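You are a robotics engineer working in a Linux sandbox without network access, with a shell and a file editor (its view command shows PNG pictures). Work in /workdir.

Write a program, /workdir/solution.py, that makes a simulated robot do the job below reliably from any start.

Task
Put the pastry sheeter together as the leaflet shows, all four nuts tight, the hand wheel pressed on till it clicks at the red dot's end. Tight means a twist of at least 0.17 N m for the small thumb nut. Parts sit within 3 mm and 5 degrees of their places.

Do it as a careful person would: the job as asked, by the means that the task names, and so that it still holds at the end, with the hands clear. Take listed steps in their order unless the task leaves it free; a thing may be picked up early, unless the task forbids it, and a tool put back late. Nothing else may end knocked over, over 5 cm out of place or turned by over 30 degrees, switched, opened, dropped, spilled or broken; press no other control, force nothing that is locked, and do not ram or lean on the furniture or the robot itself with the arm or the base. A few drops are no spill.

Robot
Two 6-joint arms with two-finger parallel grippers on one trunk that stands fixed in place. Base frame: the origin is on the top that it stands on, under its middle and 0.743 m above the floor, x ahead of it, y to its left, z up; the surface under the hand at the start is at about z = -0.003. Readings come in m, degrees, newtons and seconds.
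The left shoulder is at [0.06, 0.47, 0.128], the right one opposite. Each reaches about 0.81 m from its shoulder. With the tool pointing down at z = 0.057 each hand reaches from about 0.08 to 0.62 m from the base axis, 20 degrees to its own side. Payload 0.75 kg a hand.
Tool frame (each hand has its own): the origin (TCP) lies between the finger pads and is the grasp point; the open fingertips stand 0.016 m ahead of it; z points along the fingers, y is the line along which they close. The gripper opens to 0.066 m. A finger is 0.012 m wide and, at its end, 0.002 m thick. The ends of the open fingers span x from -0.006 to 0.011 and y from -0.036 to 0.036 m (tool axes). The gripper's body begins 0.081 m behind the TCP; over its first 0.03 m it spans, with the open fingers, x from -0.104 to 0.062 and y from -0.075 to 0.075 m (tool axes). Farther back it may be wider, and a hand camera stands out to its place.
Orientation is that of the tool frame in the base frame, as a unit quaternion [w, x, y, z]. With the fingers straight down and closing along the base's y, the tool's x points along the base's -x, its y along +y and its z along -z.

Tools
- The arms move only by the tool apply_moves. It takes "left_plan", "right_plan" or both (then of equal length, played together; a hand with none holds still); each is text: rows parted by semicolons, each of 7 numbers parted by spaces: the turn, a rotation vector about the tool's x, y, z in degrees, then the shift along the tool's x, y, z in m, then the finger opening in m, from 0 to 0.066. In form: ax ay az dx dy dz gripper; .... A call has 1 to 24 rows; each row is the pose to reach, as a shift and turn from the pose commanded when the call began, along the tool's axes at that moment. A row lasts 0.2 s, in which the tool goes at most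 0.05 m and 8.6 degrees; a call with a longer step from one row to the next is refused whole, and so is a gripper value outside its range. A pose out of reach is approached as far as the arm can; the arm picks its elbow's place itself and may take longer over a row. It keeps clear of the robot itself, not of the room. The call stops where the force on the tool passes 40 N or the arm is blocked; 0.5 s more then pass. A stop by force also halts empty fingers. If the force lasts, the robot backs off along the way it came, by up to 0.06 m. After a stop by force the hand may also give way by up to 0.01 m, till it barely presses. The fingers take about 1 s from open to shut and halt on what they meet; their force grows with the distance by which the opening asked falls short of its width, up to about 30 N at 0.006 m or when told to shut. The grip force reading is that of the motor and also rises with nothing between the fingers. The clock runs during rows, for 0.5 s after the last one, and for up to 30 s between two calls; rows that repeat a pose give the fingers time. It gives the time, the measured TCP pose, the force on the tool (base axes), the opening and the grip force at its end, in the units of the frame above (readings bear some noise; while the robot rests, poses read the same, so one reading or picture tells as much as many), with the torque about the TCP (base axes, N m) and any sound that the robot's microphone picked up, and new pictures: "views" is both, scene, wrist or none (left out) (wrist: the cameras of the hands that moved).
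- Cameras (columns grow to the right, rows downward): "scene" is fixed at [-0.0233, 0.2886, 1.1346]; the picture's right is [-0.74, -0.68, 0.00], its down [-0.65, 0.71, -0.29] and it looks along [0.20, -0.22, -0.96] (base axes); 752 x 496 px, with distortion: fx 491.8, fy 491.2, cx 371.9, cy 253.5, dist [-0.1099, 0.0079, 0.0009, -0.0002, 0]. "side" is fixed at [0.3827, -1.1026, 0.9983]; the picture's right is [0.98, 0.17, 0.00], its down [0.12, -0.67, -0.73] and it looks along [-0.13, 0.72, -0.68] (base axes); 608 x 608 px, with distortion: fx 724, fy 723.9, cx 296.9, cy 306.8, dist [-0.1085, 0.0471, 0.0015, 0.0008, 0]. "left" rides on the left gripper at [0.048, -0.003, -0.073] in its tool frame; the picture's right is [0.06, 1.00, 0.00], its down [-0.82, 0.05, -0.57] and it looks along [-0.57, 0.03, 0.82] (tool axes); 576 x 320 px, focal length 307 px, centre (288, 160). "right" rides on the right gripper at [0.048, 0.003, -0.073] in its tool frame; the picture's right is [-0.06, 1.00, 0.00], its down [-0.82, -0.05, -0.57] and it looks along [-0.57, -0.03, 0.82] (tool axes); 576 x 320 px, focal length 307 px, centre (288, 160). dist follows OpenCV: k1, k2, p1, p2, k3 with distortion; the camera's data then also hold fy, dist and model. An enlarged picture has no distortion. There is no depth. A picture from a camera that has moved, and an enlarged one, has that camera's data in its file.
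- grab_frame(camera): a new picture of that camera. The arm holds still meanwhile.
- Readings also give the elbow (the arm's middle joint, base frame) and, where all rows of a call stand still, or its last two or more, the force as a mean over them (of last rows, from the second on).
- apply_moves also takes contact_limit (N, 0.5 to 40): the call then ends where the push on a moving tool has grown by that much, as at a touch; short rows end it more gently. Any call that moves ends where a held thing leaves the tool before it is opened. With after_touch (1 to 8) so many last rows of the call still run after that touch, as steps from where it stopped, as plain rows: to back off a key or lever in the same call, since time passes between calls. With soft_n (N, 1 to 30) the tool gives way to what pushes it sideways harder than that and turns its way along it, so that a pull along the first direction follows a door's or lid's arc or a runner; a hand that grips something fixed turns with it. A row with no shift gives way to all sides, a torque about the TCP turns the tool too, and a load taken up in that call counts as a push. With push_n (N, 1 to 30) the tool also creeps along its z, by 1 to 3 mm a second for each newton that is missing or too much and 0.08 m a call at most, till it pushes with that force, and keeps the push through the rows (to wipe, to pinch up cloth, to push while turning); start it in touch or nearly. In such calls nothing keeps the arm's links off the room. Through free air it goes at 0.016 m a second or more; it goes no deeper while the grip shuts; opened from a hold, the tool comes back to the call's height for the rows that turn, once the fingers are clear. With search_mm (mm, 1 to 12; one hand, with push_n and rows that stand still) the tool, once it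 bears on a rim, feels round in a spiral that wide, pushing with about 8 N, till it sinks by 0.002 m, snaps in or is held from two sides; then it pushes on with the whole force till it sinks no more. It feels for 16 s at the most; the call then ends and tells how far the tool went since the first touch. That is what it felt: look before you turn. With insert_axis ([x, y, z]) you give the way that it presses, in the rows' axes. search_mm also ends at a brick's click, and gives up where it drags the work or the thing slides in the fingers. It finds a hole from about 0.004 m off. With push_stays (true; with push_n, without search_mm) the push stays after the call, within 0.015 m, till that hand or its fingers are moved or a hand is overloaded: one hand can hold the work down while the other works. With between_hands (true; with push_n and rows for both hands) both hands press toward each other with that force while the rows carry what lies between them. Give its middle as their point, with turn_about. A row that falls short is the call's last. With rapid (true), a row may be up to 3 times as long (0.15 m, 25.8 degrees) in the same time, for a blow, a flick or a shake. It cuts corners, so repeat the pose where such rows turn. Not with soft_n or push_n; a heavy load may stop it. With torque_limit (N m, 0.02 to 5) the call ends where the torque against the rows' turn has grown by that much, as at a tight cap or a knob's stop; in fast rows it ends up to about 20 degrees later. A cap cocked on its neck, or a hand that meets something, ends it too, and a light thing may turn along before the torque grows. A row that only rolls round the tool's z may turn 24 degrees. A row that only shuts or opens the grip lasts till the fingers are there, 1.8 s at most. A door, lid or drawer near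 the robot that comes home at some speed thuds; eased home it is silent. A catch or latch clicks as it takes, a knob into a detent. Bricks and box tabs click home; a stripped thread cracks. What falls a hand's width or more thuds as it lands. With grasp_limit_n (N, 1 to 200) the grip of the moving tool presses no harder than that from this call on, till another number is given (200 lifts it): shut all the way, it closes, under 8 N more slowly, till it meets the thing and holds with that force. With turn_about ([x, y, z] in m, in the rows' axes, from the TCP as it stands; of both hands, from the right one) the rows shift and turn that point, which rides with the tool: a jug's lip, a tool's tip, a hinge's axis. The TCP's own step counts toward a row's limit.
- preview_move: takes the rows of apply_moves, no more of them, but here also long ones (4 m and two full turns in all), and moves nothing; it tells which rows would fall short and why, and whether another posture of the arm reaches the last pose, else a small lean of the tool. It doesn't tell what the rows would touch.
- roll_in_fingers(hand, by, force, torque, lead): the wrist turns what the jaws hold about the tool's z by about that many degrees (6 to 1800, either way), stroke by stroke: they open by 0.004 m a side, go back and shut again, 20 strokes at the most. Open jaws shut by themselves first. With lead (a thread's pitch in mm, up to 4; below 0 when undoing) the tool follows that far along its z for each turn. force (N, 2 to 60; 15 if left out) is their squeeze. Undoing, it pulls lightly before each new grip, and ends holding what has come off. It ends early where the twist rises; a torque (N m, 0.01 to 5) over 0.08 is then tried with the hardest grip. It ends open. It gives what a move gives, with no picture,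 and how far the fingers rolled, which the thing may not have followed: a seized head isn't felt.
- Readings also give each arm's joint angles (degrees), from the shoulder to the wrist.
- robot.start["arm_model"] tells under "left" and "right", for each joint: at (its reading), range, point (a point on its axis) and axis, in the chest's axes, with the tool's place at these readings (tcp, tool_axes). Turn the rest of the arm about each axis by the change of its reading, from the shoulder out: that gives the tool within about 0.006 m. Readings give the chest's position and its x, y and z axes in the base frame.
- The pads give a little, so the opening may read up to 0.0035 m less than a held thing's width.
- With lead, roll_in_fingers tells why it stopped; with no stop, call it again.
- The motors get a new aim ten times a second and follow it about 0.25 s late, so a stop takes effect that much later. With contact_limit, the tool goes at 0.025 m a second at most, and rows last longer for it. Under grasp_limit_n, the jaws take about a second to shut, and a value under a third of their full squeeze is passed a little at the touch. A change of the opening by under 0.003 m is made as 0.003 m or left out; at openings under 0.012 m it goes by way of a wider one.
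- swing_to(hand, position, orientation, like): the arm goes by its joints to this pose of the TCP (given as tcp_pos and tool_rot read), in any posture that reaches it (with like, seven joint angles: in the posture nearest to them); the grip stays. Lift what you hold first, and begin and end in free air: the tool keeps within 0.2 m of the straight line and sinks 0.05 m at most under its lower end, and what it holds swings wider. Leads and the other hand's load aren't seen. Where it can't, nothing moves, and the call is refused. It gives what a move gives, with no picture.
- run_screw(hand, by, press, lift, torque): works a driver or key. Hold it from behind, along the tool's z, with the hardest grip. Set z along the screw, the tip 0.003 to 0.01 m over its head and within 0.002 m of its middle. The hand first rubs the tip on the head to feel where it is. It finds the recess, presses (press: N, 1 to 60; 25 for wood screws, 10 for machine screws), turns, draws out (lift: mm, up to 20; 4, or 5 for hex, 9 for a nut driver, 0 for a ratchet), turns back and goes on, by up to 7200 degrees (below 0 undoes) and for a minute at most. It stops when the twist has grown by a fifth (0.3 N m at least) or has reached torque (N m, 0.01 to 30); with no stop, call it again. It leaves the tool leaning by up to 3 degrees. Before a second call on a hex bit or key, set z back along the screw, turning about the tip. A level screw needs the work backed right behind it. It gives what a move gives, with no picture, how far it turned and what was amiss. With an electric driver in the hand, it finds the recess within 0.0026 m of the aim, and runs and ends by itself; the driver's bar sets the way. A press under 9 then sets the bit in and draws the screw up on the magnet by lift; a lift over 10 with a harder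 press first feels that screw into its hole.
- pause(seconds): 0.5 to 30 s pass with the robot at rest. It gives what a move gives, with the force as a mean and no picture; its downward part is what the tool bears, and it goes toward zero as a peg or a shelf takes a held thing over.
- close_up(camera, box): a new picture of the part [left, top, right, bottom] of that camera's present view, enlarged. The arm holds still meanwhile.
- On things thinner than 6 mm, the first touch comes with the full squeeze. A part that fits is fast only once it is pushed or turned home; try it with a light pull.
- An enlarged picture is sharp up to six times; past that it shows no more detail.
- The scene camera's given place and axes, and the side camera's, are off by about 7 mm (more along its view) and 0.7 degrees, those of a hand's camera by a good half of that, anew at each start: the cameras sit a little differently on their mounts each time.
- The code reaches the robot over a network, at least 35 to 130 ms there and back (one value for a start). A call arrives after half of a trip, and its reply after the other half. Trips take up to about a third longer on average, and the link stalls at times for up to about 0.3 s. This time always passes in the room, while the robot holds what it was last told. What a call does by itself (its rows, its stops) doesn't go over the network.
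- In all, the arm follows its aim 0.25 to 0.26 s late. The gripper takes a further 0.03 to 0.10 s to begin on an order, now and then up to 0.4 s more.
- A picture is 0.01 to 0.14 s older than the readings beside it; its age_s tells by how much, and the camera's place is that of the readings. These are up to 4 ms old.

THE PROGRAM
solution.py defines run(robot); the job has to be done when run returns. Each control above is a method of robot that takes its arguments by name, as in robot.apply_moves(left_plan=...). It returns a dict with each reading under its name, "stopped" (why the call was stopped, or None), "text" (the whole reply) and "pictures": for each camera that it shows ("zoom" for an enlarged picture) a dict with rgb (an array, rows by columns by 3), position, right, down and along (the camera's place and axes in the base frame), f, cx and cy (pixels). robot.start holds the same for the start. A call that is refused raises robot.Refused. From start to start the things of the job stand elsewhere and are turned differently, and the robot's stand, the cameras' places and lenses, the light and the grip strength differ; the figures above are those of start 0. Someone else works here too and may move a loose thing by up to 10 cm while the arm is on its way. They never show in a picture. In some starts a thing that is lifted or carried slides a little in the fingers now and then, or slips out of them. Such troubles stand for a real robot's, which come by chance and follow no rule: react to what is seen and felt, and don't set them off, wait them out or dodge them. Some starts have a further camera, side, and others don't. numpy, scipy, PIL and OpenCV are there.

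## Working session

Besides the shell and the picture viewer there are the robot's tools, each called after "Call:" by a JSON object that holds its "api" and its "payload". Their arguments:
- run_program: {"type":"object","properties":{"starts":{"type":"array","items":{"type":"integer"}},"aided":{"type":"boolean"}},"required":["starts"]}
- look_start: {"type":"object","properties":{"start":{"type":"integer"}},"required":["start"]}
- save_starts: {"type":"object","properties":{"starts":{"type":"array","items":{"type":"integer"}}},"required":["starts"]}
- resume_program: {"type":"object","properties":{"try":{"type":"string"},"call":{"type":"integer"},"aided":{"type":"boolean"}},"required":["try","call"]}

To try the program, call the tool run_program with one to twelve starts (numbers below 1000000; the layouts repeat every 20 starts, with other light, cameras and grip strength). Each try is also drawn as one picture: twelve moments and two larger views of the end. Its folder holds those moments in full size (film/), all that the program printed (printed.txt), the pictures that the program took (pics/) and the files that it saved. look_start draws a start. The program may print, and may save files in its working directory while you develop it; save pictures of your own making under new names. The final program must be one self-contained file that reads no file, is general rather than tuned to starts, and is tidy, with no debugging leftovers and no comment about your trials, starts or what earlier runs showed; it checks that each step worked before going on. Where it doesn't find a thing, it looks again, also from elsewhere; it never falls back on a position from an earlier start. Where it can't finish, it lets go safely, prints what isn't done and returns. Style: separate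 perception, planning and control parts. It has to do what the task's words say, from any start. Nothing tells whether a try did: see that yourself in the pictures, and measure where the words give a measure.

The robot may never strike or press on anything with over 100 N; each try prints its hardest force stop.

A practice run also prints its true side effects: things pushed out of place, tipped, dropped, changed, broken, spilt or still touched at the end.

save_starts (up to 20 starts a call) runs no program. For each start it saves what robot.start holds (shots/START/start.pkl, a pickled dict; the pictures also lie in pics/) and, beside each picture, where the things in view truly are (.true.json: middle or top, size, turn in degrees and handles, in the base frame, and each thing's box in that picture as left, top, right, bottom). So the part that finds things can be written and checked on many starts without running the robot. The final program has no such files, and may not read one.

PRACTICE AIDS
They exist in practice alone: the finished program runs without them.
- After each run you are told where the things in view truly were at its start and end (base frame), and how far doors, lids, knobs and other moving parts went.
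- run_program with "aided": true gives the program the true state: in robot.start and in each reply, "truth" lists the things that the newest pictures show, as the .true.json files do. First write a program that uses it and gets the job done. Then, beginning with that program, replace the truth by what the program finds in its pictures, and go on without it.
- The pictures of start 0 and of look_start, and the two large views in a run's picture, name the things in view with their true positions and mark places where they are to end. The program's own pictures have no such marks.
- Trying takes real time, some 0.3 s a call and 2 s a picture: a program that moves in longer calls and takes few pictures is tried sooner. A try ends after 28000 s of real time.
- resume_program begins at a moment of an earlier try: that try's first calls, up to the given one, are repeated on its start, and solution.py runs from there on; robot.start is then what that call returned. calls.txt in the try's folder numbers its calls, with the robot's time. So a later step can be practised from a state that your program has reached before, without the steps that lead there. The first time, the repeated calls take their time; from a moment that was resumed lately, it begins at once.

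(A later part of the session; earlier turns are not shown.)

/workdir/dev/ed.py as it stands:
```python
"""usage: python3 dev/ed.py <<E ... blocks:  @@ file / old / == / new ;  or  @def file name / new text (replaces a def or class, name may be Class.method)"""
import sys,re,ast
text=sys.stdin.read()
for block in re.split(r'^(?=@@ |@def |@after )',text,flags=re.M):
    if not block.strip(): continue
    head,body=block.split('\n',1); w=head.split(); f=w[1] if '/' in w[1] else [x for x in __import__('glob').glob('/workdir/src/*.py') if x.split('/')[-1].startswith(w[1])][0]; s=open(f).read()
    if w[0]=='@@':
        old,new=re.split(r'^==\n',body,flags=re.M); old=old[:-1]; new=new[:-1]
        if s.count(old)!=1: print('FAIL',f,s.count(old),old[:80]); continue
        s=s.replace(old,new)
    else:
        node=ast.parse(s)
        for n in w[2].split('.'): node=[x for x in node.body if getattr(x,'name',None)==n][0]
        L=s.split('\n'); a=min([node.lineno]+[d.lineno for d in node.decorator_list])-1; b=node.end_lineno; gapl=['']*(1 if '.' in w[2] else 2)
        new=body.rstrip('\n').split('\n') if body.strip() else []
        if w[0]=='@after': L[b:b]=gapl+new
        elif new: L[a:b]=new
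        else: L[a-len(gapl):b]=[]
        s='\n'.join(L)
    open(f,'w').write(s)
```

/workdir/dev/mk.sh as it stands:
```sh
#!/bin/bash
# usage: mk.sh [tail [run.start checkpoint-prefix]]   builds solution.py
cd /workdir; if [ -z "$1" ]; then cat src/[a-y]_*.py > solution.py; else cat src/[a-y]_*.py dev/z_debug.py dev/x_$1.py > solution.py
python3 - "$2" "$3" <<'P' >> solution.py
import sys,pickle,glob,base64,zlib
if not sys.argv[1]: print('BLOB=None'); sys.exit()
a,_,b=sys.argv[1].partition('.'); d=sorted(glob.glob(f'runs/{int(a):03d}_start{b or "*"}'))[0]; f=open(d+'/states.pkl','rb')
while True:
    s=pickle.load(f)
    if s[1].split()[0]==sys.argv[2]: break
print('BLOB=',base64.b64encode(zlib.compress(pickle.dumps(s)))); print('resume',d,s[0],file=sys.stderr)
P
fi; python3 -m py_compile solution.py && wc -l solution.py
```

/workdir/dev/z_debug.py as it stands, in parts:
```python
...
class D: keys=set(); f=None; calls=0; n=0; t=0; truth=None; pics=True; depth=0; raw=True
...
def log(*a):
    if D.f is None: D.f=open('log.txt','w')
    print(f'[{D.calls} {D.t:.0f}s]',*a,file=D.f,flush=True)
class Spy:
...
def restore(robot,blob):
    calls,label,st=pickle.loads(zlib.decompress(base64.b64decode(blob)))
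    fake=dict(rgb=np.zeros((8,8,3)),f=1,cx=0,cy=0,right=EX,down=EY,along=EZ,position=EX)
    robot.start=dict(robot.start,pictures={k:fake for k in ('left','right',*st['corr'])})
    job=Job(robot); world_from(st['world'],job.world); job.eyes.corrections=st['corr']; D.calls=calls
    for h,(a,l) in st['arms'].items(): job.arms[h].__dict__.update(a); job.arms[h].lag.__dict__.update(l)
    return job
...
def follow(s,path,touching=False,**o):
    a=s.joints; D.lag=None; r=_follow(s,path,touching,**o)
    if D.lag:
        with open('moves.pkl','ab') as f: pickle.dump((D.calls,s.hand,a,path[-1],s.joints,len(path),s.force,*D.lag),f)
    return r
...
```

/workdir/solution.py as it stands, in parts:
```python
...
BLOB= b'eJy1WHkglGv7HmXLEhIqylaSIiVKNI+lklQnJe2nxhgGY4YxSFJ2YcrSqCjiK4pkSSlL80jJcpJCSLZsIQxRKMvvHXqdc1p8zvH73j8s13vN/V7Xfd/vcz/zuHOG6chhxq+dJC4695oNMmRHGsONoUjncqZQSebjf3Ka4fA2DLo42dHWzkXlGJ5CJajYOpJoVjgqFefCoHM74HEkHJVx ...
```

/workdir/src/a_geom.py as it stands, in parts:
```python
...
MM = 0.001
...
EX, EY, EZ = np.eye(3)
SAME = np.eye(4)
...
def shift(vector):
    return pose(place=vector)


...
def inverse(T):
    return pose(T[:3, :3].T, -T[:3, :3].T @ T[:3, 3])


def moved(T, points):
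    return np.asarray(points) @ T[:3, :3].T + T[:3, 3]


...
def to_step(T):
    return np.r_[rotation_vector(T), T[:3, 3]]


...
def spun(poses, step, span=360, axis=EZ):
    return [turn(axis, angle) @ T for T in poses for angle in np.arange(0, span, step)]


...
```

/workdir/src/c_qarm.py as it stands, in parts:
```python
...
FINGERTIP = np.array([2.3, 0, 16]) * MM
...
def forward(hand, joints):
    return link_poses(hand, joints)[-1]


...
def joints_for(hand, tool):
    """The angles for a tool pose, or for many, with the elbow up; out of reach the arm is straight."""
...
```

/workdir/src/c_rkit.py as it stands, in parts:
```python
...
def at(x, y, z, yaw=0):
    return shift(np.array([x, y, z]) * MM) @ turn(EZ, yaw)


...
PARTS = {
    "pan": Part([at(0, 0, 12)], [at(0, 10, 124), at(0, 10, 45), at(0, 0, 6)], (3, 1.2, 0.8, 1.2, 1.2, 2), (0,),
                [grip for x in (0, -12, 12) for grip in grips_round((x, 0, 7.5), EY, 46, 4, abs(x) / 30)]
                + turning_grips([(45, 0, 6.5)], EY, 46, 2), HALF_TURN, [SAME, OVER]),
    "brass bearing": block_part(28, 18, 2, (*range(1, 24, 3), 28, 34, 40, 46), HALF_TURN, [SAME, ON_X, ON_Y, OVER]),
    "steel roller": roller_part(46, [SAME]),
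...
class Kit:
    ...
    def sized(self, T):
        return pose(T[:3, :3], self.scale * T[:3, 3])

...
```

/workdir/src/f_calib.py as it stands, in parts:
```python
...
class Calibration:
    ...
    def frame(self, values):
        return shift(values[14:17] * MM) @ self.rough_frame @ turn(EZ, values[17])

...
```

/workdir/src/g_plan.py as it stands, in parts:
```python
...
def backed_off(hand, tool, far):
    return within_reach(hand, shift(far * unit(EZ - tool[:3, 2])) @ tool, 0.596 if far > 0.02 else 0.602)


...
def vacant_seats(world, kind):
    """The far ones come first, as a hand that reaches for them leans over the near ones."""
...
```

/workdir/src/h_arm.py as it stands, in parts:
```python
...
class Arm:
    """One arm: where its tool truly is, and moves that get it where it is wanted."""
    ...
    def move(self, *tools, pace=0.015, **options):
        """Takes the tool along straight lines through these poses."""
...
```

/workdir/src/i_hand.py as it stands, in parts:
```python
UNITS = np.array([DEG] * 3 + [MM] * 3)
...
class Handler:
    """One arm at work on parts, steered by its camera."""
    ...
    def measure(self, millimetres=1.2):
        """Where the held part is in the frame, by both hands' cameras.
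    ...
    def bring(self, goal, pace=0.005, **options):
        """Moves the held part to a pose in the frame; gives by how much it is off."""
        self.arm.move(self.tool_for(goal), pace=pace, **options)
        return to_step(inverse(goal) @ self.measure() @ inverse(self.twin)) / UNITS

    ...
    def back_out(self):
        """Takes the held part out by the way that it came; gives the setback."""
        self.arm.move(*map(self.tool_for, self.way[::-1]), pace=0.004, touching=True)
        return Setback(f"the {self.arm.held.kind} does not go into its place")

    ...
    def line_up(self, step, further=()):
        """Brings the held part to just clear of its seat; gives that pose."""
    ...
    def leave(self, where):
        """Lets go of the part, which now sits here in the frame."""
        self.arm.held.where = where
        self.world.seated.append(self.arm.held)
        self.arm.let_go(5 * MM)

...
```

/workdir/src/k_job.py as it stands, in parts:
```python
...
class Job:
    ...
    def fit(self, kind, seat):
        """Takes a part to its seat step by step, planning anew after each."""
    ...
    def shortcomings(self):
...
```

```bash
cd /workdir && cat dev/z_debug.py; cat dev/lr.sh; tail -40 runs/045_start28/log.txt 2>/dev/null || tail -40 runs/045_start28/printed.txt
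```

```text
# ---------------------------------------------------------------- debug harness
import pickle, time, os, traceback, base64, zlib
np.set_printoptions(precision=2, suppress=True, linewidth=200)
class D: keys=set(); f=None; calls=0; n=0; t=0; truth=None; pics=True; depth=0; raw=True
def show(T):
    s=to_step(T); return np.r_[s[:3]/DEG, s[3:]/MM]
def log(*a):
    if D.f is None: D.f=open('log.txt','w')
    print(f'[{D.calls} {D.t:.0f}s]',*a,file=D.f,flush=True)
class Spy:
    def __init__(s,robot): s.r=robot; s.start=robot.start; s.Refused=robot.Refused; D.truth=robot.start.get('truth')
    def __getattr__(s,n):
        def call(**k):
            try: r=getattr(s.r,n)(**k)
            except s.r.Refused as e: log('REFUSED',n,e); raise
            D.calls+=1; D.t=r.get('time_s',D.t)
            if r.get('truth'): D.truth=r['truth']
            extra=[l for l in r['text'].split('\n') if l.strip() and not l.startswith(('time_s','left_','right_','chest','truth','stops so far')) and 'joints allow' not in l]
            if n not in ('grab_frame','close_up') and (extra or r['stopped']): log('   >',n,' | '.join(extra)[:400],*([np.round(r[h+'_joint angles']) for h in HANDS] if re.search('leant|reach|blocked',r['text']) else []))
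            return r
        return call
def overlay(pic, groups, screens=(), up=2):
    im = cv2.resize(pic.rgb, None, fx=up, fy=up, interpolation=cv2.INTER_CUBIC)
    for members, where in groups:
        p,t,rim = visible_edges(pic, members, where, screens)
        px,n = drawn(pic, where, p, t)
        for a,b,r in zip(px,n,rim):
            d=b[::-1]*(1,-1)*0.8
            cv2.line(im, tuple(((a*up-0.5-d)*16).astype(int)), tuple(((a*up-0.5+d)*16).astype(int)), (255,0,255) if r else (0,255,255), 1, cv2.LINE_AA, 4)
    return im
def save(name,im): cv2.imwrite(name+'.jpg',im[...,::-1],[cv2.IMWRITE_JPEG_QUALITY,85])
_shape_of,_hand_shape,_fingertips=shape_of,hand_shape,fingertips
def _tag(fn,name):
    def g(*a):
        s=fn(*a); s.tag=(name,tuple(x if isinstance(x,(str,int)) else float(x) for x in a)); return s
    return g
shape_of,hand_shape,fingertips=_tag(_shape_of,'shape_of'),_tag(_hand_shape,'hand_shape'),_tag(_fingertips,'fingertips')
def pic_data(p):
    key=zlib.crc32(p.rgb); new=key not in D.keys; D.keys.add(key)
    c=p.camera; return dict(key=key,png=new and cv2.imencode('.jpg',p.rgb,[cv2.IMWRITE_JPEG_QUALITY,96,cv2.IMWRITE_JPEG_SAMPLING_FACTOR,cv2.IMWRITE_JPEG_SAMPLING_FACTOR_444])[1].tobytes(),f=p.f,cx=p.centre[0],cy=p.centre[1],right=c[:3,0],down=c[:3,1],along=c[:3,2],position=c[:3,3])
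finger_shape=_tag(finger_shape,'finger_shape')
_locate=locate
def locate(pictures,members,prior,covariance,screens=(),*a,**k):
    fit=_locate(pictures,members,prior,covariance,screens,*a,**k); D.n+=1; D.score=fit.score
    tag=lambda s:getattr(s,'tag',None)
    log(f'   fit#{D.n} {tag(members[0][0])[1][0]} s={fit.score:.2f}/{fit.closure:.2f} n={fit.count} st={fit.strain:.1f}',show(inverse(prior)@fit.where))
    with open('fits.pkl','ab') as f:
        pickle.dump(dict(n=D.n,pics=[pic_data(p) for p in pictures],members=[(tag(s),T) for s,T in members],prior=prior,cov=covariance,screens=[(tag(s),T,g) for s,T,g in screens if tag(s)],where=fit.where,score=fit.score,truth=D.truth),f)
    return fit
def trace(cls,name,fmt):
    fn=getattr(cls,name)
    def g(*a,**k):
        r=fn(*a,**k); log(fmt(r,*a,**k)); return r
    setattr(cls,name,g)
trace(Job,'inspect',lambda r,s,things:f' IDENT {things[0].kind} {(things[0].middle[:2]*1000).round()} '+(f'face {face_of(r[0])} {(r[0].middle[:2]*1000).round()} {vs_truth(s.world,r[0],inverse(s.world.frame.where)@r[0].where)}' if r else 'NO'))
_is_gone=Eyes.is_gone
def is_gone(s,search,t):
    r=_is_gone(s,search,t); r and log(' GONE',t.kind); return r
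Eyes.is_gone=is_gone
def _setback(s,m):
    Exception.__init__(s,m); log('SETBACK',m); D.setbacks=getattr(D,'setbacks',0)+1
    if D.setbacks>9: raise RuntimeError('too many setbacks')
Setback.__init__=_setback
def lean(T): return angle_between(T[:3,2],-EZ)
TN={'pan':'flour pan','blue block':'blue gap block','steel roller':'steel drive roller','white roller':'white upper roller','bar':'clamp bar','board':'feed board','guard':'finger guard','nut':'small thumb nut','wheel':'hand wheel'}
def vs_truth(world,thing,where):
    """truth minus belief: x y z (mm, frame axes) and yaw"""
    th=D.truth or []; f=[t for t in th if 'frame' in t['name']]; c=[t for t in th if t['name']==TN.get(thing.kind,thing.kind)]
    if not f or not c: return ''
    f=f[0]; W=shift([*f['centre'][:2],f['foot_top_z'][0]+FEET*world.kit.scale])@turn(EZ,f['yaw'])
    m=moved(W@where,thing.shape.middle); t=min(c,key=lambda t:np.linalg.norm(t['centre']-m))
    return 'T'+str(np.r_[W[:3,:3].T@(t['centre']-m)/MM,(t['yaw']-heading((W@where)[:3,0])+45)%90-45].round(1))
trace(Handler,'bring',lambda r,s,goal,*a,**k:f'  z={goal[2,3]/MM:.0f} err {r.round(1)} F {s.arm.force.round(0).astype(int)} slip {show(s.arm.hold@s.arm.grip.tool)[[1,3,5]].round(1)} {vs_truth(s.world,s.arm.held,goal@from_step(r*UNITS)@s.twin)}')
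trace(Handler,'post_watch',lambda r,s,*a:f' WATCH from {(s.watch.wide.camera[:3,3]/MM).round(0)}')
for n in ('pick_up','take_over'): trace(Handler,n,lambda r,s,c:f' PICKED {c.thing.kind} w={s.arm.width/MM:.1f}/{c.grip.width/MM:.1f} off {show(s.arm.hold@c.grip.tool).round(1)}')
trace(Handler,'seat',lambda r,s,c:f' SEATED {c.thing.kind} {show(inverse(c.where@c.twin)@c.thing.where).round(1)} s={D.score:.2f} ok={int(r)} {vs_truth(s.world,c.thing,c.where)}')
trace(Job,'look_in_frame',lambda r,s,t,seat:f' RELOOK {t.kind} {show(inverse(seat)@t.where).round(1)}')
trace(Arm,'press',lambda r,s,d,n,f:f' PRESSED {s.hand} {-s.force@d:.0f}N clicks {s.clicks} F {s.force.round(0)}')
trace(Handler,'nut_height',lambda r,s,*a:f'  nut at {r:.1f} F {s.arm.force.round(0)}')
trace(Handler,'twist',lambda r,s,n,span,tq:f'   twist {span} {tq} {r}')
_next_step=next_step
def next_step(world,*a,**k):
    t=time.process_time(); c=_next_step(world,*a,**k)
    log('PLAN',c and f'{c.action}: {c.thing.kind} {c.hand} lean {lean((world.frame.where@c.where@c.twin if c.action=="seat" else c.where)@c.grip.tool):.0f} drop {c.drop/MM:.0f} span {c.span:.0f} at {c.where[:3,3]}','%.1fs'%(time.process_time()-t)); return c
def world_state(w):
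    th=lambda t:t and (t.kind,t.shape.tag,t.where,t.doubt,t.proof,t.fast)
    return dict(walls=(w.outward,w.extent),level=w.level,scale=w.kit.scale,frame=th(w.frame),leaflet=th(w.leaflet),**{n:[th(t) for t in getattr(w,n)] for n in ('loose','stands','seated')})
def world_from(s,w):
    th=lambda t:t and Thing(t[0],shape_of(*t[1][1]),*t[2:])
    w.outward,w.extent=s.get('walls') or (np.array([s['leaflet'][2][:3,0],EY,-EY]),np.array([s['leaflet'][2][:3,0]@s['leaflet'][2][:3,3]+.195,.56,.6])); w.level=s['level']; w.kit=Kit(s['scale']); w.frame=th(s['frame']); w.leaflet=th(s['leaflet'])
    for n in ('loose','stands','seated'): setattr(w,n,[th(t) for t in s[n]])
    return w
ARM_KEYS='offsets flex mount aim aim_known opening'.split()
def checkpoint(job,label):
    st=dict(world=world_state(job.world),corr=job.eyes.corrections,arms={h:({k:getattr(a,k) for k in ARM_KEYS},a.lag.__dict__) for h,a in job.arms.items()})
    job.robot.apply_moves(left_plan=f'0 0 0 0 0 0 {job.arms["left"].opening}',views='both') if False else job.robot.pause(seconds=0.5)
    with open('states.pkl','ab') as f: pickle.dump((D.calls,label,st),f)
    log('CHECKPOINT',D.calls,label)
def restore(robot,blob):
    calls,label,st=pickle.loads(zlib.decompress(base64.b64decode(blob)))
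    fake=dict(rgb=np.zeros((8,8,3)),f=1,cx=0,cy=0,right=EX,down=EY,along=EZ,position=EX)
    robot.start=dict(robot.start,pictures={k:fake for k in ('left','right',*st['corr'])})
    job=Job(robot); world_from(st['world'],job.world); job.eyes.corrections=st['corr']; D.calls=calls
    for h,(a,l) in st['arms'].items(): job.arms[h].__dict__.update(a); job.arms[h].lag.__dict__.update(l)
    return job
def true_frame(th):
    f=[t for t in th if 'frame' in t['name']][0]
    nom={'sheeter frame':499,'flour pan':207,'steel drive roller':288.3,'white upper roller':268.3,'feed board':226.1,'finger guard':195.2}
    k=sum(sum(t['size']) for t in th if t['name'] in nom)/sum(nom[t['name']] for t in th if t['name'] in nom)*1000
    return shift([*f['centre'][:2],f['foot_top_z'][0]])@turn(EZ,f['yaw']),k
_follow,_learn=Arm.follow,Lag.learn
def follow(s,path,touching=False,**o):
    a=s.joints; D.lag=None; r=_follow(s,path,touching,**o)
    if D.lag:
        with open('moves.pkl','ab') as f: pickle.dump((D.calls,s.hand,a,path[-1],s.joints,len(path),s.force,*D.lag),f)
    return r
def learn(s,t,se,l): D.lag=(t,se,l,s.expected(t,se)); _learn(s,t,se,l)
Arm.follow,Lag.learn=follow,learn
#!/bin/bash
# lr.sh run.start from to [f] : log between two calls
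d=$(ls -d /workdir/runs/$(printf %03d ${1%.*})_start${1#*.}); awk -F'[][]' -v a=$2 -v b=$3 '$2+0>=a && $2+0<=b' $d/log.txt | grep -v "${4:-fit#}\|^$\|CHECKPOINT" | tr -s ' ' | sed 's/\[ /[/g; s/ \]/]/g; s/^\[\([0-9]*\) [0-9]*s\]/\1/; s/\. / /g; s/\.\]/]/g; s/0\./\./g' | cut -c1-170
[1468 2265s]    fit#135 frame s=0.50/0.53 n=84 st=2.8 [ 0.29 -0.15 -0.22  2.36 -0.56  0.75]
[1469 2265s]    fit#136 wheel s=0.39/0.31 n=57 st=5.9 [ 0.45 -1.43  1.45  3.45  0.8   1.48]
[1469 2265s]    fit#137 wheel s=0.39/0.31 n=56 st=2.3 [ 0.19 -0.65 -0.13 -0.84 -0.1  -0.89]
[1469 2265s]    fit#138 wheel s=0.61/0.60 n=60 st=2.2 [ 0.1  -3.26 -0.14 -0.97  0.38 -5.48]
[1469 2265s]    fit#139 wheel s=0.56/0.51 n=56 st=4.6 [-0.22 -0.21  0.57  5.63 -4.39  3.1 ]
[1469 2265s]    fit#140 wheel s=0.55/0.50 n=55 st=1.8 [-0.27 -4.13  0.5   4.04 -2.34 -0.07]
[1469 2265s]    fit#141 wheel s=0.62/0.70 n=60 st=3.9 [ 0.35  0.92 -0.51 -3.86  0.8  -5.18]
[1469 2265s]    fit#142 wheel s=0.56/0.51 n=57 st=3.4 [-0.1  -0.19  0.46  4.3  -4.07  1.26]
[1469 2265s]   P tool [-4.5 -2.1  1.3] aim [-41.  18.  -5.] F [ 9. -1.  3.] wheel [ 2.1 -3.6 -3.4  1.  -1.2  0.4] tip [17.8 -0.1  9.8]
[1472 2267s]    fit#143 frame s=0.45/0.40 n=84 st=0.9 [-0.03  0.04 -0.04  0.65 -0.49  0.55]
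[1473 2267s]    fit#144 wheel s=0.58/0.54 n=55 st=1.8 [-0.16 -0.21  0.14  1.89 -2.63 -0.01]
[1473 2267s]    fit#145 wheel s=0.60/0.44 n=57 st=4.6 [-0.01  0.62 -0.37 -3.01  0.39 -4.24]
[1473 2267s]    fit#146 wheel s=0.62/0.58 n=59 st=2.3 [ 0.05  0.6  -0.46 -2.99  0.51 -4.2 ]
[1473 2267s]    fit#147 wheel s=0.57/0.49 n=55 st=4.1 [-0.39 -0.39  0.41  5.13 -4.82  2.  ]
[1473 2267s]    fit#148 wheel s=0.58/0.53 n=55 st=0.9 [-0.17 -0.71  0.13  1.15 -1.4   0.6 ]
[1473 2267s]   P tool [-4.5 -1.9  1. ] aim [-49.  21.  -7.] F [12. -3.  6.] wheel [ 1.7 -3.9 -3.1  1.  -1.3  0.2] tip [17.6 -0.   9.4]
[1476 2270s]    fit#149 frame s=0.46/0.42 n=85 st=0.7 [0.1  0.1  0.05 0.19 0.19 0.28]
[1477 2270s]    fit#150 wheel s=0.59/0.55 n=54 st=1.5 [-0.25  0.21 -0.16  1.26 -2.39 -0.32]
[1477 2270s]    fit#151 wheel s=0.61/0.59 n=55 st=5.1 [-0.01  0.88 -0.42 -3.27  0.45 -4.48]
[1477 2270s]    fit#152 wheel s=0.64/0.60 n=55 st=2.5 [ 0.35  1.13 -0.39 -3.43  0.55 -4.55]
[1477 2270s]    fit#153 wheel s=0.60/0.56 n=55 st=4.0 [-0.45 -0.17  0.35  4.74 -4.41  2.16]
[1477 2270s]    fit#154 wheel s=0.58/0.54 n=54 st=0.9 [-0.18  0.12  0.01  0.92 -1.81  0.02]
[1477 2270s]   P tool [-4.9 -1.2  0.6] aim [-57.  23.  -9.] F [14. -0.  7.] wheel [ 1.6 -3.8 -3.3  0.6 -1.1 -0. ] tip [17.5  0.1  9.2]
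[1479 2272s]    > apply_moves heard: snap
[1480 2272s]    fit#155 frame s=0.48/0.40 n=83 st=1.0 [-0.23  0.07 -0.    0.25 -0.45  0.54]
[1481 2272s]    fit#156 wheel s=0.56/0.48 n=56 st=1.2 [ 0.02  0.07 -0.02  1.47 -1.09  0.17]
[1481 2272s]    fit#157 wheel s=0.52/0.44 n=57 st=4.6 [-0.04  0.75 -0.32 -2.77  0.35 -4.05]
[1481 2272s]    fit#158 wheel s=0.64/0.64 n=60 st=2.6 [ 0.36  1.18 -1.12 -3.09  0.89 -4.37]
[1481 2272s]    fit#159 wheel s=0.58/0.51 n=55 st=4.1 [-0.16 -0.36  0.73  4.99 -4.1   2.21]
[1481 2272s]    fit#160 wheel s=0.56/0.48 n=56 st=0.7 [-0.09 -0.05 -0.09  1.38 -1.11  0.23]
[1481 2272s]    fit#161 wheel s=0.64/0.66 n=60 st=4.0 [ 0.36  1.27 -1.05 -3.68  0.93 -4.59]
[1481 2272s]    fit#162 wheel s=0.57/0.52 n=55 st=3.0 [ 0.05 -0.35  0.68  3.55 -3.45  0.75]
[1481 2272s]   P tool [-5.8 -1.4  0.4] aim [-65.  25. -10.] F [18.  1.  6.] wheel [ 1.9 -2.7 -2.8  0.2 -1.  -0.1] tip [17.9 -0.2 10.1]
[1484 2278s]  SEATED wheel [0. 0. 0. 0. 0. 0.] s=0.57 ok=1 
[1484 2278s] CRASH Traceback (most recent call last):
  File "solution.py", line 3175, in run
    job.fit('wheel',vacant_seats(job.world,'wheel')[0]); final_truth(job)
                                                         ^^^^^^^^^^^
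NameError: name 'final_truth' is not defined
```

```bash
cd /workdir && cat src/f_eyes.py
```

```text
FRAME_SEEN = 0.33   # the least score of a true fit of the frame in a hand's camera


def turning_step(shape):
    return 360 / round(shape.radius / (0.65 * MM) + 2)


def lying_doubt(thing, millimetres):
    """The covariance of a thing on the table whose place is known this well."""
    degrees = min(7, 0.7 * millimetres * MM / thing.shape.radius / DEG)
    doubt = carried(pose(thing.where[:3, :3].T), spread((0.7, 0.7, degrees), (millimetres, millimetres, 1.5)))
    return doubt + spread({"wheel": (8, 4, 0), "guard": (3, 0, 0)}.get(thing.kind, 0), 0)


def face_of(thing):
    part = PARTS[thing.kind]
    return int(np.argmax([max((face @ twin)[2, :3] @ thing.where[2, :3] for twin in part.twins) for face in part.faces]))


def certainty(fit, picture, shape, screens):
    """From 0 to 1: is the thing that a model has been fitted to truly of that kind?"""
    return (fit.score + fit.closure) / 2 * colour_agreement(picture, hues(picture), shape, fit.where, screens)


class Eyes:
    """Keeps the world up to date from the fixed cameras and those of the hands."""
    TABLE = (-0.14, 0.9), (-0.62, 0.62)

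    def __init__(self, robot, world, arms):
        self.robot, self.world, self.arms = robot, world, arms
        self.corrections = {name: SAME for name in ("scene", "side") if name in robot.start["pictures"]}

    def whole(self, name, camera=None):
        return Picture(self.robot.grab_frame(camera=name)["pictures"][name], camera)

    def enlarged(self, name, wide, low, high):
        size = wide.size * np.clip(((high - low) / wide.size).max(), 0.17, 0.999)
        low = np.clip((low + high - size) / 2, 0, wide.size - size - 0.01)
        reply = self.robot.close_up(camera=name, box=np.r_[low, low + size].tolist())
        return Picture(reply["pictures"]["zoom"], wide.camera)

    def hand_picture(self, arm):
        return self.whole(arm.hand, arm.tool @ arm.mount)

    def close_to(self, arm, wide, points, margin):
        pixels = wide.pixels(points)
        return self.enlarged(arm.hand, wide, pixels.min(0) - margin, pixels.max(0) + margin)

    def overview(self, name="scene"):
        """A search of the table as a fixed camera sees it, the robot itself ruled out."""
        wide = self.whole(name)
        wide.camera = self.corrections[name] @ wide.told
        pictures = [wide]
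        for corner in itertools.product((0, 0.32, 0.64), repeat=2):
            grid = wide.size * (corner + np.array(list(itertools.product(np.linspace(0, 0.36, 6), repeat=2))))
            if (np.abs(wide.on_level(grid, 0)[:, :2] - (0.31, 0)) < (0.41, 0.58)).all(1).any():
                pictures.append(self.enlarged(name, wide, grid[0], grid[-1]))
        return self.search(plan_view(pictures, *self.TABLE, self.world.level))

    def survey(self, arm, point):
        """The same for the table round a point, as a hand's camera sees it."""
        return self.search(plan_view([self.hand_picture(arm)], *(point[:2, None] + (-0.17, 0.17)), self.world.level))

    def search(self, view):
        search = Search(view, self.world.level)
        for shape, where, _ in fixtures():
            search.rule_out(shape, where)
        for arm in self.arms.values():
            search.rule_out(arm_shape(arm.hand, arm.joints, 30), SAME)
            search.rule_out(hand_at(arm.width), arm.tool)
        return search

    def find_frame(self):
        """Finds the leaflet and the frame, and from that the kit's size, roughly."""
        world = self.world
        for name in 2 * list(self.corrections):
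            search = self.overview(name)
            score, size, where = search.find_with_size("leaflet", spun([turn(EZ, -15)], 1.5, 30))
            if score > 0.15:
                world.leaflet = Thing("leaflet", shape_of("leaflet", size), where, 10)
                search.rule_out(world.leaflet.shape, where)
            score, size, where = search.find_with_size("frame", spun([SAME], 5, 180))
            if score > 0.2:
                world.kit = Kit(size)
                world.frame = Thing("frame", world.kit.shape("frame"), where)
                return search.view
        raise Setback("the frame is nowhere to be seen")

    def true_up(self, name, search):
        """Corrects a fixed camera's pose by the frame, whose place the hands have measured."""
        where = self.world.frame.where
        doubt = carried(inverse(where) @ search.view.camera, spread(0.6, 6))
        fit = locate([search.view], self.world.assembly(), where, doubt)
        if fit.score > 0.2:
            self.corrections[name] = where @ inverse(fit.where)

    def is_gone(self, search, thing):
        """Whether a thing's place is in plain view without the thing."""
        fit = fit_edges([search.view], [(thing.shape, SAME)], thing.where, lying_doubt(thing, 3), reaches=(6, 4, 2))
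        covered = silhouette(search.view, thing.shape, thing.where) > 0
        return (covered.any() and search.taken[covered].mean() < 0.2
                and fit.closure * colour_agreement(search.view, search.shades, thing.shape, fit.where) < 0.1)

    def on_stand(self, search, kind):
        """Finds a stand together with the parts that it bears; the stand comes last."""
        kit = self.world.kit
        places = {name: kit.sized(T) for name, T in STANDS[kind].items() if self.world.missing(name)} | {kind: SAME}
        first = next(iter(places.values()))
        members = [(kit.shape(name), inverse(first) @ T) for name, T in places.items()]
        for fit in search.find(members, spun([first], turning_step(members[0][0])))[:2]:
            if fit.score > 0.2:
                where = search.grounded(fit.where @ inverse(first), SAME)
                yield [Thing(name, kit.shape(name), where @ T) for name, T in places.items()]

    def on_table(self, search, kind, faces, count):
        """Things that may be of this kind and lie on one of these faces, the likeliest first."""
        kit, found = self.world.kit, []
        shape = kit.shape(kind)
        for face in faces:
            lie = kit.lie(kind, face)
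            span = 360 / sum(angle_between((lie @ twin)[2, :3], lie[2, :3]) < 1 for twin in kit.twins(kind))
            found += [(fit.score, Thing(kind, shape, search.grounded(fit.where, lie)))
                      for fit in search.find([(shape, SAME)], spun([lie], turning_step(shape), span), count)]
        return [thing for score, thing in sorted(found, key=lambda entry: -entry[0]) if score > 0.2]

    def lies_near(self, pictures, kind, point, screens):
        """For each of its faces, the likeliest way for a part to lie on it near a point."""
        level, half = self.world.level, self.world.kit.shape(kind).radius + 0.035
        search = Search(plan_view(pictures, *(point[:2, None] + (-half, half)), level, half / 170), level)
        for shape, where, _ in screens:
            search.rule_out(shape, where)
        return [thing for face in PARTS[kind].faces for thing in self.on_table(search, kind, [face], 0)[:1]]

    def candidates(self, search, kind, any_face, tried):
        """Groups of things that may hold a missing part of this kind, the likeliest first.

        The places that have been tried are left out, and new ones added."""
        world = self.world
        stand = next((name for name, parts in STANDS.items() if kind in parts), None)
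        if stand and not any(thing.kind == stand for thing in world.stands):
            yield from self.on_stand(search, stand)
        for thing in self.on_table(search, kind, PARTS[kind].faces[:None if any_face else 1], world.missing(kind)):
            is_new = all(np.linalg.norm(thing.middle - place) > 0.015 + 0.4 * thing.shape.radius for place in tried)
            if is_new and world.has_room_for(thing, 12 * MM):
                tried.append(thing.middle)
                yield [thing]

    def screens(self, picture, arm, but):
        other = self.arms[OTHER[arm.hand]]
        screens = [(hand_at(other.width), other.tool, 3 * MM)] + fingers_in(picture, arm)
        if other.held not in (but, None):
            screens.append((other.held.shape, other.tool @ other.hold, 3 * MM))
        return screens + [(shape, where, 0.0) for shape, where, _ in self.world.bodies(but)]

    def pictures_of(self, arm, things):
        wide = self.hand_picture(arm)
        margin = 0.025 * wide.f / gap(wide.camera, things[0].where)[0]
        close = self.close_to(arm, wide, np.vstack([moved(t.where, t.shape.points) for t in things]), margin)
        return wide, close, self.screens(wide, arm, things[0])

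    def identify(self, arms, things):
        """Checks that a stand and its parts are about where they are thought to be, and
        gives them at their true poses. Each of the arms looks from another side."""
        first = things[0]
        for arm in arms:
            wide, close, screens = self.pictures_of(arm, things)
            members = [(thing.shape, inverse(first.where) @ thing.where) for thing in things]
            fit = locate([close], members, first.where, lying_doubt(first, 9), screens, count=6)
            if certainty(fit, wide, first.shape, screens) < 0.3:
                continue
            correction = levelled(fit.where, first.where) @ inverse(first.where)
            for thing in things:
                thing.where, thing.doubt = correction @ thing.where, 2.0
            for thing in things[:-1]:
                around = screens + [(other.shape, other.where, 0.0) for other in things if other is not thing]
                thing.where = locate([close], [(thing.shape, SAME)], thing.where, lying_doubt(thing, 2), around).where
                if thing.kind == "steel roller":
                    self.is_turned_round(close, thing, thing.where, around)
            return things
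        return []

    def recognise(self, arms, thing):
        """The same for a part on the table, which may lie on any of its faces. One view will do
        for a part that plainly lies as usual; else two must agree."""
        merits, certainties, best = {}, {}, None
        for count, arm in enumerate(arms):
            wide, close, screens = self.pictures_of(arm, [thing])
            if not best or max(certainties[best]) < 0.2:
                options = self.lies_near([wide, close], thing.kind, thing.middle, screens) + [replace(thing)]
                merits = {option: 0.04 * (face_of(option) == 0) for option in options}
                certainties = {option: [] for option in options}
            for option in merits:
                fit = locate([close], [(option.shape, SAME)], option.where, lying_doubt(option, option.doubt), screens)
                option.where, option.doubt = levelled(fit.where, option.where), 2.0
                sure = certainty(fit, wide, option.shape, screens) * self.world.has_room_for(option, 5 * MM)
                merits[option] += 0.75 * fit.score + 0.25 * fit.closure + 0.2 * np.log(fit.count + 1) - (sure < 0.2)
                certainties[option].append(sure)
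            best = max(merits, key=merits.get)
            is_plain = face_of(best) == 0 and min(certainties[best]) > 0.45 and all(
                merits[best] > merit + 0.12 for option, merit in merits.items() if face_of(option))
            ayes = sum(sure > 0.3 for sure in certainties[best])
            if is_plain or ayes > 1:
                return [best]
            if count and not ayes:
                break
        return []

    def is_turned_round(self, picture, roller, where, screens):
        """Weighs up which of the steel roller's ends is the long one, and corrects its pose."""
        kit = self.world.kit
        screens = screens + [(kit.shape("white roller"), where, -2 * MM)]
        for (side, T), (length, end) in itertools.product(zip((1, -1), HALF_TURN), ((1, "long end"), (-1, "short end"))):
            fit = fit_edges([picture], [(kit.shape(end), SAME)], where @ T, spread(0.2, 0.3), screens, reaches=(3, 2))
            roller.proof += side * length * fit.score
        if roller.proof >= 0:
            return False
        roller.where, roller.proof = roller.where @ HALF_TURN[1], -roller.proof
        return True

    def sight(self, arm, thing, last):
        """Where a loose thing is by this arm's reckoning, from close by."""
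        picture = self.hand_picture(arm)
        screens = self.screens(picture, arm, thing)
        fit = locate([picture], [(thing.shape, SAME)], thing.where, lying_doubt(thing, 3), screens, last=last)
        if certainty(fit, picture, thing.shape, screens) < 0.22:
            self.world.forget(thing)
            raise Setback(f"the {thing.kind} is not where it was")
        if thing.kind == "steel roller" and self.is_turned_round(picture, thing, fit.where, screens):
            raise Setback("the steel roller lies the other way round")
        return fit.where

    def sight_offered(self, arm, giver, last):
        """The same for what the other hand holds out, whose fingers may hide most of it."""
        picture, thing = self.hand_picture(arm), giver.held
        members = [(thing.shape, SAME), (finger_shape(round(giver.width / MM)), inverse(giver.hold))]
        fit = locate([picture], members, thing.where, spread(2, 3), fingers_in(picture, arm), last=last)
        if fit.score < 0.2:
            raise Setback(f"the {thing.kind} is not seen in the other hand")
        return fit.where

    def sight_frame(self, arm, pictures, prior, millimetres):
        """Where the frame is by this arm's reckoning."""
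        screens = self.screens(pictures[0], arm, self.world.frame)
        if arm.held:
            screens.append((arm.held.shape, arm.tool @ arm.hold, 0.5 * MM))
        doubt = carried(inverse(prior) @ arm.tool, spread(0.22 * millimetres, millimetres))
        return locate(pictures, self.world.assembly(), prior, doubt, screens, count=2, most=40)


@dataclass(eq=False)
class Belief:
    where: np.ndarray
    doubt: np.ndarray
    score: float = 0.0
    rest: np.ndarray = None     # the step that the last view put down to the camera's place


def seat_beliefs(kind, place, farthest):
    """A part is taken to be in its place unless a picture speaks clearly for its having stuck on the way."""
    spin = spread((15 * (kind == "wheel"), 0, 0), 0)
    return [Belief(place, spread(0.7, 0.6) + spin)] + [
        Belief(shift(far * PARTS[kind].outward) @ place, spread(3, 1.5) + spin, -0.12)
        for far in np.arange(4 * MM, farthest + 6 * MM, 5 * MM)]


@dataclass(eq=False)
class View:
    """A picture of a part, and what may hide it."""
    picture: Picture
    shape: Shape
    screens: list

    @staticmethod
    def bias(picture, where):
        return depth_doubt(picture, where, 0.01) + spread(0.4, 0.2)

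    def refine(self, belief, slack=0, origin=SAME, unsure=0):
        """A belief in the light of this picture. The belief may count from an origin, whose
        error adds the covariance unsure to that of the part."""
        prior = origin @ belief.where
        doubt = belief.doubt + unsure + self.bias(self.picture, prior)
        fit = locate([self.picture], [(self.shape, SAME)], prior, doubt, self.screens, slack=slack)
        stiffness = np.linalg.inv(doubt)
        pull, gain = stiffness @ to_step(inverse(prior) @ fit.where), belief.doubt @ stiffness
        return Belief(belief.where @ from_step(belief.doubt @ pull),
                      belief.doubt - gain @ (doubt - fit.covariance) @ gain.T,
                      belief.score + fit.score - 0.002 * fit.strain ** 2, np.dot(unsure, pull))


class Watch:
    """The camera of a hand at rest, trained on the frame. All poses here are in the frame."""

    def __init__(self, eyes, arm):
        self.eyes, self.arm, self.world = eyes, arm, eyes.world
        frame, wide = self.world.frame, eyes.hand_picture(arm)
        close = eyes.close_to(arm, wide, moved(frame.where, frame.shape.points), 5)
        fit = eyes.sight_frame(arm, [wide, close], frame.where, 2.5)
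        if fit.score < FRAME_SEEN:
            self.world.frame_is_sure = False
            raise Setback("the frame is not where it was")
        self.wide = wide.taken_from(inverse(fit.where) @ wide.camera)

    def look(self, thing, where, screens):
        """A view of a part that is about here, trued up by the frame beside it."""
        picture = self.eyes.close_to(self.arm, self.wide, moved(where, thing.shape.points), 25)
        screens, rest = screens + fingers_in(picture, self.arm), self.world.assembly(but=thing)
        nudge = fit_edges([picture], rest, SAME, spread((0.03, 0.03, 0.3), (0.5, 0.5, 0.2)),
                          screens + [(thing.shape, where, 2 * MM)])
        if nudge.strain > 1.5:
            self.wide = self.wide.taken_from(inverse(nudge.where) @ self.wide.camera)
            self.world.frame.where = levelled(self.world.frame.where @ nudge.where, self.world.frame.where)
        return View(picture.taken_from(inverse(nudge.where) @ picture.camera), thing.shape,
                    screens + [(shape, T, 0.0) for shape, T in rest])

    def examine(self, thing, beliefs, screens):
        """Tries some beliefs of where a part sits; tells whether it is seen as one of them has it."""
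        view = self.look(thing, thing.where, screens)
        best = max((view.refine(belief, belief.doubt) for belief in beliefs), key=lambda belief: belief.score)
        if best.score > 0.27:
            thing.where = best.where
        return best.score > 0.27
```

```bash
cd /workdir && dev/lr.sh 44.33 1694 1830 | head -70; echo ------; dev/lr.sh 44.30 1400 1800 | tail -22;  echo ------; dev/lr.sh 44.35 1400 1800 | tail -22
```

```text
1694 PLAN pick up: wheel right lean 32 drop 0 span 0 at [.24 -.41 .03] .6s
1714 PICKED wheel w=11.7/13.0 off [-.2 1.1 -.8 -.6 -.3 .3]
1714 PLAN seat: wheel right lean 30 drop 3 span 0 at [.13 0 .05] .1s
1720 WATCH from [209 180 105]
1725 z=80 err [-.2 -.3 .3 -.1 -.4 .7] F [-7 -4 -1] slip [.4 1 -2.3] 
1728 z=58 err [.5 -.1 .2 -.9 3.2 3.2] F [7 5 0] slip [.3 1.2 -2.6] 
1731 z=58 err [.1 -0 .2 -1.7 1.9 1.9] F [0 1 0] slip [.2 1.5 -2.9] 
1734 z=49 err [.3 -.8 .1 .3 2.4 6.5] F [5 3 0] slip [.7 .9 -2.2] 
1737 z=49 err [-.2 .3 .2 -.8 1.3 -.4] F [-2 -1 1] slip [.6 1.1 -2.4] 
1740 z=49 err [-0 .2 .2 -.3 1 -1.2] F [6 6 -1] slip [.5 1.1 -2.6] 
1743 z=49 err [-0 .2 .1 -.3 .8 -1.3] F [7 6 0] slip [.5 1.2 -2.7] 
1746 z=49 err [-.1 .2 -0 .1 -.3 -.1] F [7 5 -1] slip [.4 1.2 -2.7] 
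1749 z=49 err [.1 -.4 -1.1 4.3 -2.8 .1] F [8 5 -2] slip [.9 .4 -1.6] 
1752 z=49 err [-.1 -.4 -.6 .9 -2.2 -.7] F [-6 -5 0] slip [.9 .6 -2] 
1755 z=49 err [-0 .1 -.5 -.5 -1.4 -1] F [-7 -4 -2] slip [1 .7 -2.1] 
1758 z=49 err [-.1 .2 0 -.1 -.8 -1.1] F [-7 -5 -1] slip [1 .7 -2.2] 
1761 z=49 err [-.3 -.1 -.3 2 -1.7 -1.4] F [6 5 -1] slip [1 .7 -2.3] 
1764 z=49 err [.3 -.5 -.9 1.9 -.9 -1.1] F [7 5 0] slip [1.8 .4 -1.9] 
1782 PRESSED right 33N clicks 0 F [32 10 5]
1785 SEATED wheel [0 0 0 2.5 0 0] s=.56 ok=0 
1800 SETBACK the wheel is not in its place
1817 IDENT wheel [238 -395] NO
1823 IDENT wheel [222 -397] NO
------
1559 nut at .0 F [-1 -2 -0]
1563 > apply_moves stopped in row 4 (right hand): the torque grew by the amount asked; the commanded pose is now the measured one
1564 twist 145 .14 True
1565 nut at .3 F [1 2 0]
1569 > apply_moves stopped in row 8 (right hand): the torque grew by the amount asked; the commanded pose is now the measured one
1570 twist 60 .34 True
1571 nut at .8 F [1 1 1]
1573 SEATED nut [0 0 110 0 0 .8] s=.66 ok=1 T[.8 57 .4 41]
1574 PLAN pick up: wheel right lean 6 drop 0 span 0 at [.22 -.41 .03] .2s
1590 PICKED wheel w=11.7/13.1 off [-.2 -1.3 .1 -.6 -.1 .7]
1590 PLAN seat: wheel right lean 0 drop 3 span 0 at [.13 0 .05] .1s
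1595 WATCH from [-17 -230 205]
1600 z=80 err [.1 0 -.4 .9 1.3 -0] F [-2 -2 -2] slip [-1.5 .6 -1] 
1603 z=58 err [-.5 .1 -.5 .9 1 1.2] F [0 0 0] slip [-1.5 1.1 -1.5] 
1606 z=50 err [-.4 .1 -.3 .9 .3 .5] F [0 0 0] slip [-1.4 1.2 -1.5] 
1609 z=50 err [.1 .1 .2 -.7 -.1 .4] F [-1 0 -1] slip [-1.4 1.4 -1.6] 
1612 z=50 err [.2 -.1 .2 2.4 .7 -.8] F [-1 -5 -1] slip [-1.3 1.6 -1.7] 
1615 z=50 err [.1 -.1 0 1.8 1.4 -1.2] F [-2 -4 0] slip [-1.2 1.7 -1.7] 
1622 > apply_moves heard: snap
1622 PRESSED right 21N clicks 1 F [-2 -21 6]
1625 SEATED wheel [0 0 0 0 0 0] s=.59 ok=1 
1630 END []
------
1406 PICKED wheel w=11.0/11.5 off [-.6 -.3 -.3 -.1 -.4 .6]
1406 PLAN take over: wheel left lean 52 drop 0 span 0 at [.26 -0 .14] 2.8s
1430 PICKED wheel w=1.8/12.2 off [.4 .1 .2 -.6 .3 .7]
1430 PLAN seat: wheel left lean 10 drop 3 span 0 at [.12 0 .05] .1s
1437 WATCH from [32 258 208]
1442 z=75 err [.6 .2 -.4 1.5 .9 -1.2] F [-1 3 0] slip [0 .7 -1.6] 
1445 z=55 err [.3 -.1 -.1 0 .9 -.2] F [0 0 1] slip [.1 .6 -1.5] 
1448 z=47 err [-0 .1 -.2 0 .9 1] F [1 0 1] slip [.1 .7 -1.6] 
1451 z=47 err [.3 -.1 .2 .2 .9 0] F [-2 3 0] slip [.1 .7 -1.6] 
1454 z=47 err [.1 .1 .1 -.1 .4 .1] F [0 -1 0] slip [.1 .7 -1.5] 
1457 z=47 err [0 .2 .3 .6 -.5 -.5] F [-1 2 0] slip [.1 .9 -1.7] 
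1460 z=47 err [.1 .2 .3 2 -.8 -.9] F [-1 4 0] slip [.2 1.1 -1.8] 
1465 > apply_moves heard: snap
1465 PRESSED left 18N clicks 1 F [-6 18 10]
1468 SEATED wheel [0 0 0 0 0 0] s=.56 ok=1 
1473 END []
```

```bash
cd /workdir && python3 dev/ed.py <<'E'
@def i Handler.slide_on
    def slide_on(self, step):
        """Pushes the wheel onto the shaft, and on till it clicks."""
        arm, wheel, top = self.arm, step.thing, self.line_up(step)
        arm.clicks = 0
        for aside in [SAME] * 2 + spun([at(0, 2.5, 0), at(0, 5, 0)], 90, axis=EX):
            self.steer(top @ aside, PARTS["wheel"].play)
            if self.bring(step.where @ at(7, 0, 0) @ shift(aside[:3, 3]), 0.002, touching=True)[3] < 3.5:
                break
        else:
            raise self.back_out()
        for newtons in (26, 30, 34):
            self.steer(step.where @ at(2, 0, 0), (30, 2, 2, 2, 1.2, 1.2), pace=0.002, touching=True)
            arm.press(-self.frame[:3, 0], newtons, 15 * MM)
            arm.move(arm.tool, touching=True)
            if arm.clicks:
                break
            self.measure(2.5)
        wheel.fast = arm.clicks > 0
        self.leave(step.where @ at(0 if wheel.fast else 2.5, 0, 0) @ step.twin)
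        arm.move(backed_off(self.hand, arm.tool, 0.05), pace=0.008)
        return wheel.fast
@@ i
    def steer(self, goal, play, tries=3):
        for index in range(tries):
            if (np.abs(self.bring(goal)) < np.multiply(play, 1 + 0.3 * index)).all():
==
    def steer(self, goal, play, **options):
        for index in range(3):
            if (np.abs(self.bring(goal, **options)) < np.multiply(play, 1 + 0.3 * index)).all():
@@ h
        start, aim, self.clicks = self.tool, self.joints, 0
==
        start, aim = self.tool, self.joints
E
grep -n "clicks\|steer(" src/*.py
cat > dev/x_wheel.py <<'E'
def press(self, direction, newtons, farthest):
    h=D.job.handlers[self.hand]; R=h.frame[:3,:3].T; seat=D.job.world.kit.sized(PARTS['wheel'].seats[0])
    start, aim = self.tool, self.joints
    log('  tool axes',(R@start[:3,:3]).T.round(2).tolist(),'crank',h.twin[:3,2].round(2))
    for i in range(25):
        gone = (self.tool - start)[:3, 3] @ direction
        if self.held and (i%2==0 or self.clicks):
            w=to_step(inverse(seat)@h.measure()@inverse(h.twin))/UNITS
            log('  P tool',(R@(self.tool-start)[:3,3]/MM).round(1),'aim',(R@(forward(self.hand,aim)-start)[:3,3]/MM).round(0),'F',(R@self.force).round(0),'wheel',w.round(1),'tip',(moved(inverse(self.hold),FINGERTIP)/MM).round(1))
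        elif not self.held: log('  P tool',(R@(self.tool-start)[:3,3]/MM).round(1),'aim',(R@(forward(self.hand,aim)-start)[:3,3]/MM).round(0),'F',(R@self.force).round(0))
        if self.clicks or gone > farthest or -self.force @ direction > newtons:
            return
        aim = aim + joints_for(self.hand, shift((gone + 4 * MM) * direction) @ start) - self.joints
        if self.follow([aim], touching=True):
            return
Arm.press=press
def run(robot):
    robot=Spy(robot)
    try:
        job=D.job=restore(robot,BLOB)
        job.fit('wheel',vacant_seats(job.world,'wheel')[0]); log('END',job.shortcomings())
    except Exception: log('CRASH',traceback.format_exc())
E
dev/mk.sh wheel 44.33 18
```

```text
src/h_arm.py:49:        self.clicks = 0
src/h_arm.py:61:        self.clicks += len(re.findall(r"heard:.*(click|snap)", reply["text"]))
src/h_arm.py:157:            if self.clicks or gone > farthest or -self.force @ direction > newtons:
src/i_hand.py:173:    def steer(self, goal, play, **options):
src/i_hand.py:210:            self.steer(goal, np.multiply(part.play, 1.5) + 1)
src/i_hand.py:211:        self.steer(self.way[-1], part.play)
src/i_hand.py:240:            self.steer(self.way[-1], PARTS["nut"].play)
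src/i_hand.py:301:        """Pushes the wheel onto the shaft, and on till it clicks."""
src/i_hand.py:303:        arm.clicks = 0
src/i_hand.py:305:            self.steer(top @ aside, PARTS["wheel"].play)
src/i_hand.py:311:            self.steer(step.where @ at(2, 0, 0), (30, 2, 2, 2, 1.2, 1.2), pace=0.002, touching=True)
src/i_hand.py:314:            if arm.clicks:
src/i_hand.py:317:        wheel.fast = arm.clicks > 0
src/k_job.py:208:        arm.clicks = 0
src/k_job.py:215:        return arm.clicks > 0
src/k_job.py:247:        """Presses the wheel till it clicks; if it does not, the frame may have slid, and is held down."""
3182 solution.pyresume runs/044_start33 1694
```

Call:
{"api": "resume_program", "payload": {"try": "044_start33", "call": 1694, "aided": true}}

```text
start 33: the program ran to its end; ended at 2684 s after 109 calls; force stops 0; side effects: none; picture: runs/046_start33/film.png
truly, at the start (base frame, m): sheeter frame middle [0.338, -0.029, 0.069], turned 9.0 degrees; flour pan middle [0.44, 0.35, 0.007], turned -138.0 degrees; brass bearing middle [0.116, 0.098, 0.01], turned -113.0 degrees; brass bearing middle [0.157, -0.251, 0.01], turned -158.0 degrees; blue gap block middle [0.053, -0.313, 0.021], turned -108.0 degrees; blue gap block middle [0.212, -0.199, 0.021], turned 89.0 degrees; black bearing middle [0.433, -0.47, 0.013], turned -124.0 degrees; black bearing middle [0.163, -0.315, 0.013], turned -111.0 degrees; steel drive roller middle [0.153, 0.261, 0.026], turned 164.0 degrees; white upper roller middle [0.226, 0.252, 0.026], turned 164.0 degrees; clamp bar middle [0.083, -0.055, 0.005], turned -179.0 degrees; feed board middle [0.471, 0.167, 0.027], turned 148.0 degrees; clamp bar middle [0.393, -0.239, 0.005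], turned -150.0 degrees; feed board middle [0.615, 0.232, 0.027], turned -76.0 degrees; finger guard middle [0.169, -0.008, 0.025], turned -104.0 degrees; small thumb nut middle [0.219, -0.31, 0.009], turned -137.0 degrees
truly, at the end (base frame, m): sheeter frame middle [0.338, -0.029, 0.069], turned 9.0 degrees; flour pan middle [0.339, -0.028, 0.022], turned 9.0 degrees; brass bearing middle [0.429, -0.015, 0.042], turned 8.0 degrees; brass bearing middle [0.248, -0.043, 0.042], turned 9.0 degrees; blue gap block middle [0.248, -0.043, 0.072], turned -171.0 degrees; blue gap block middle [0.428, -0.015, 0.072], turned -171.0 degrees; black bearing middle [0.428, -0.015, 0.106], turned -171.0 degrees; black bearing middle [0.248, -0.043, 0.106], turned -171.0 degrees; steel drive roller middle [0.348, -0.028, 0.051], turned 99.0 degrees; white upper roller middle [0.339, -0.029, 0.093], turned -81.0 degrees; clamp bar middle [0.249, -0.043, 0.126], turned -171.0 degrees; feed board middle [0.331, 0.023, 0.042], turned 9.0 degrees; clamp bar middle [0.428, -0.015, 0.126], turned -171.0 degrees; feed board middle [0.347, -0.08, 0.042], turned -171.0 degrees; finger guard middle [0.343, -0.062, 0.1], turned 9.0 degrees; small thumb nut middle [0.244, -0.015, 0.14], turned 149.0 degrees
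```

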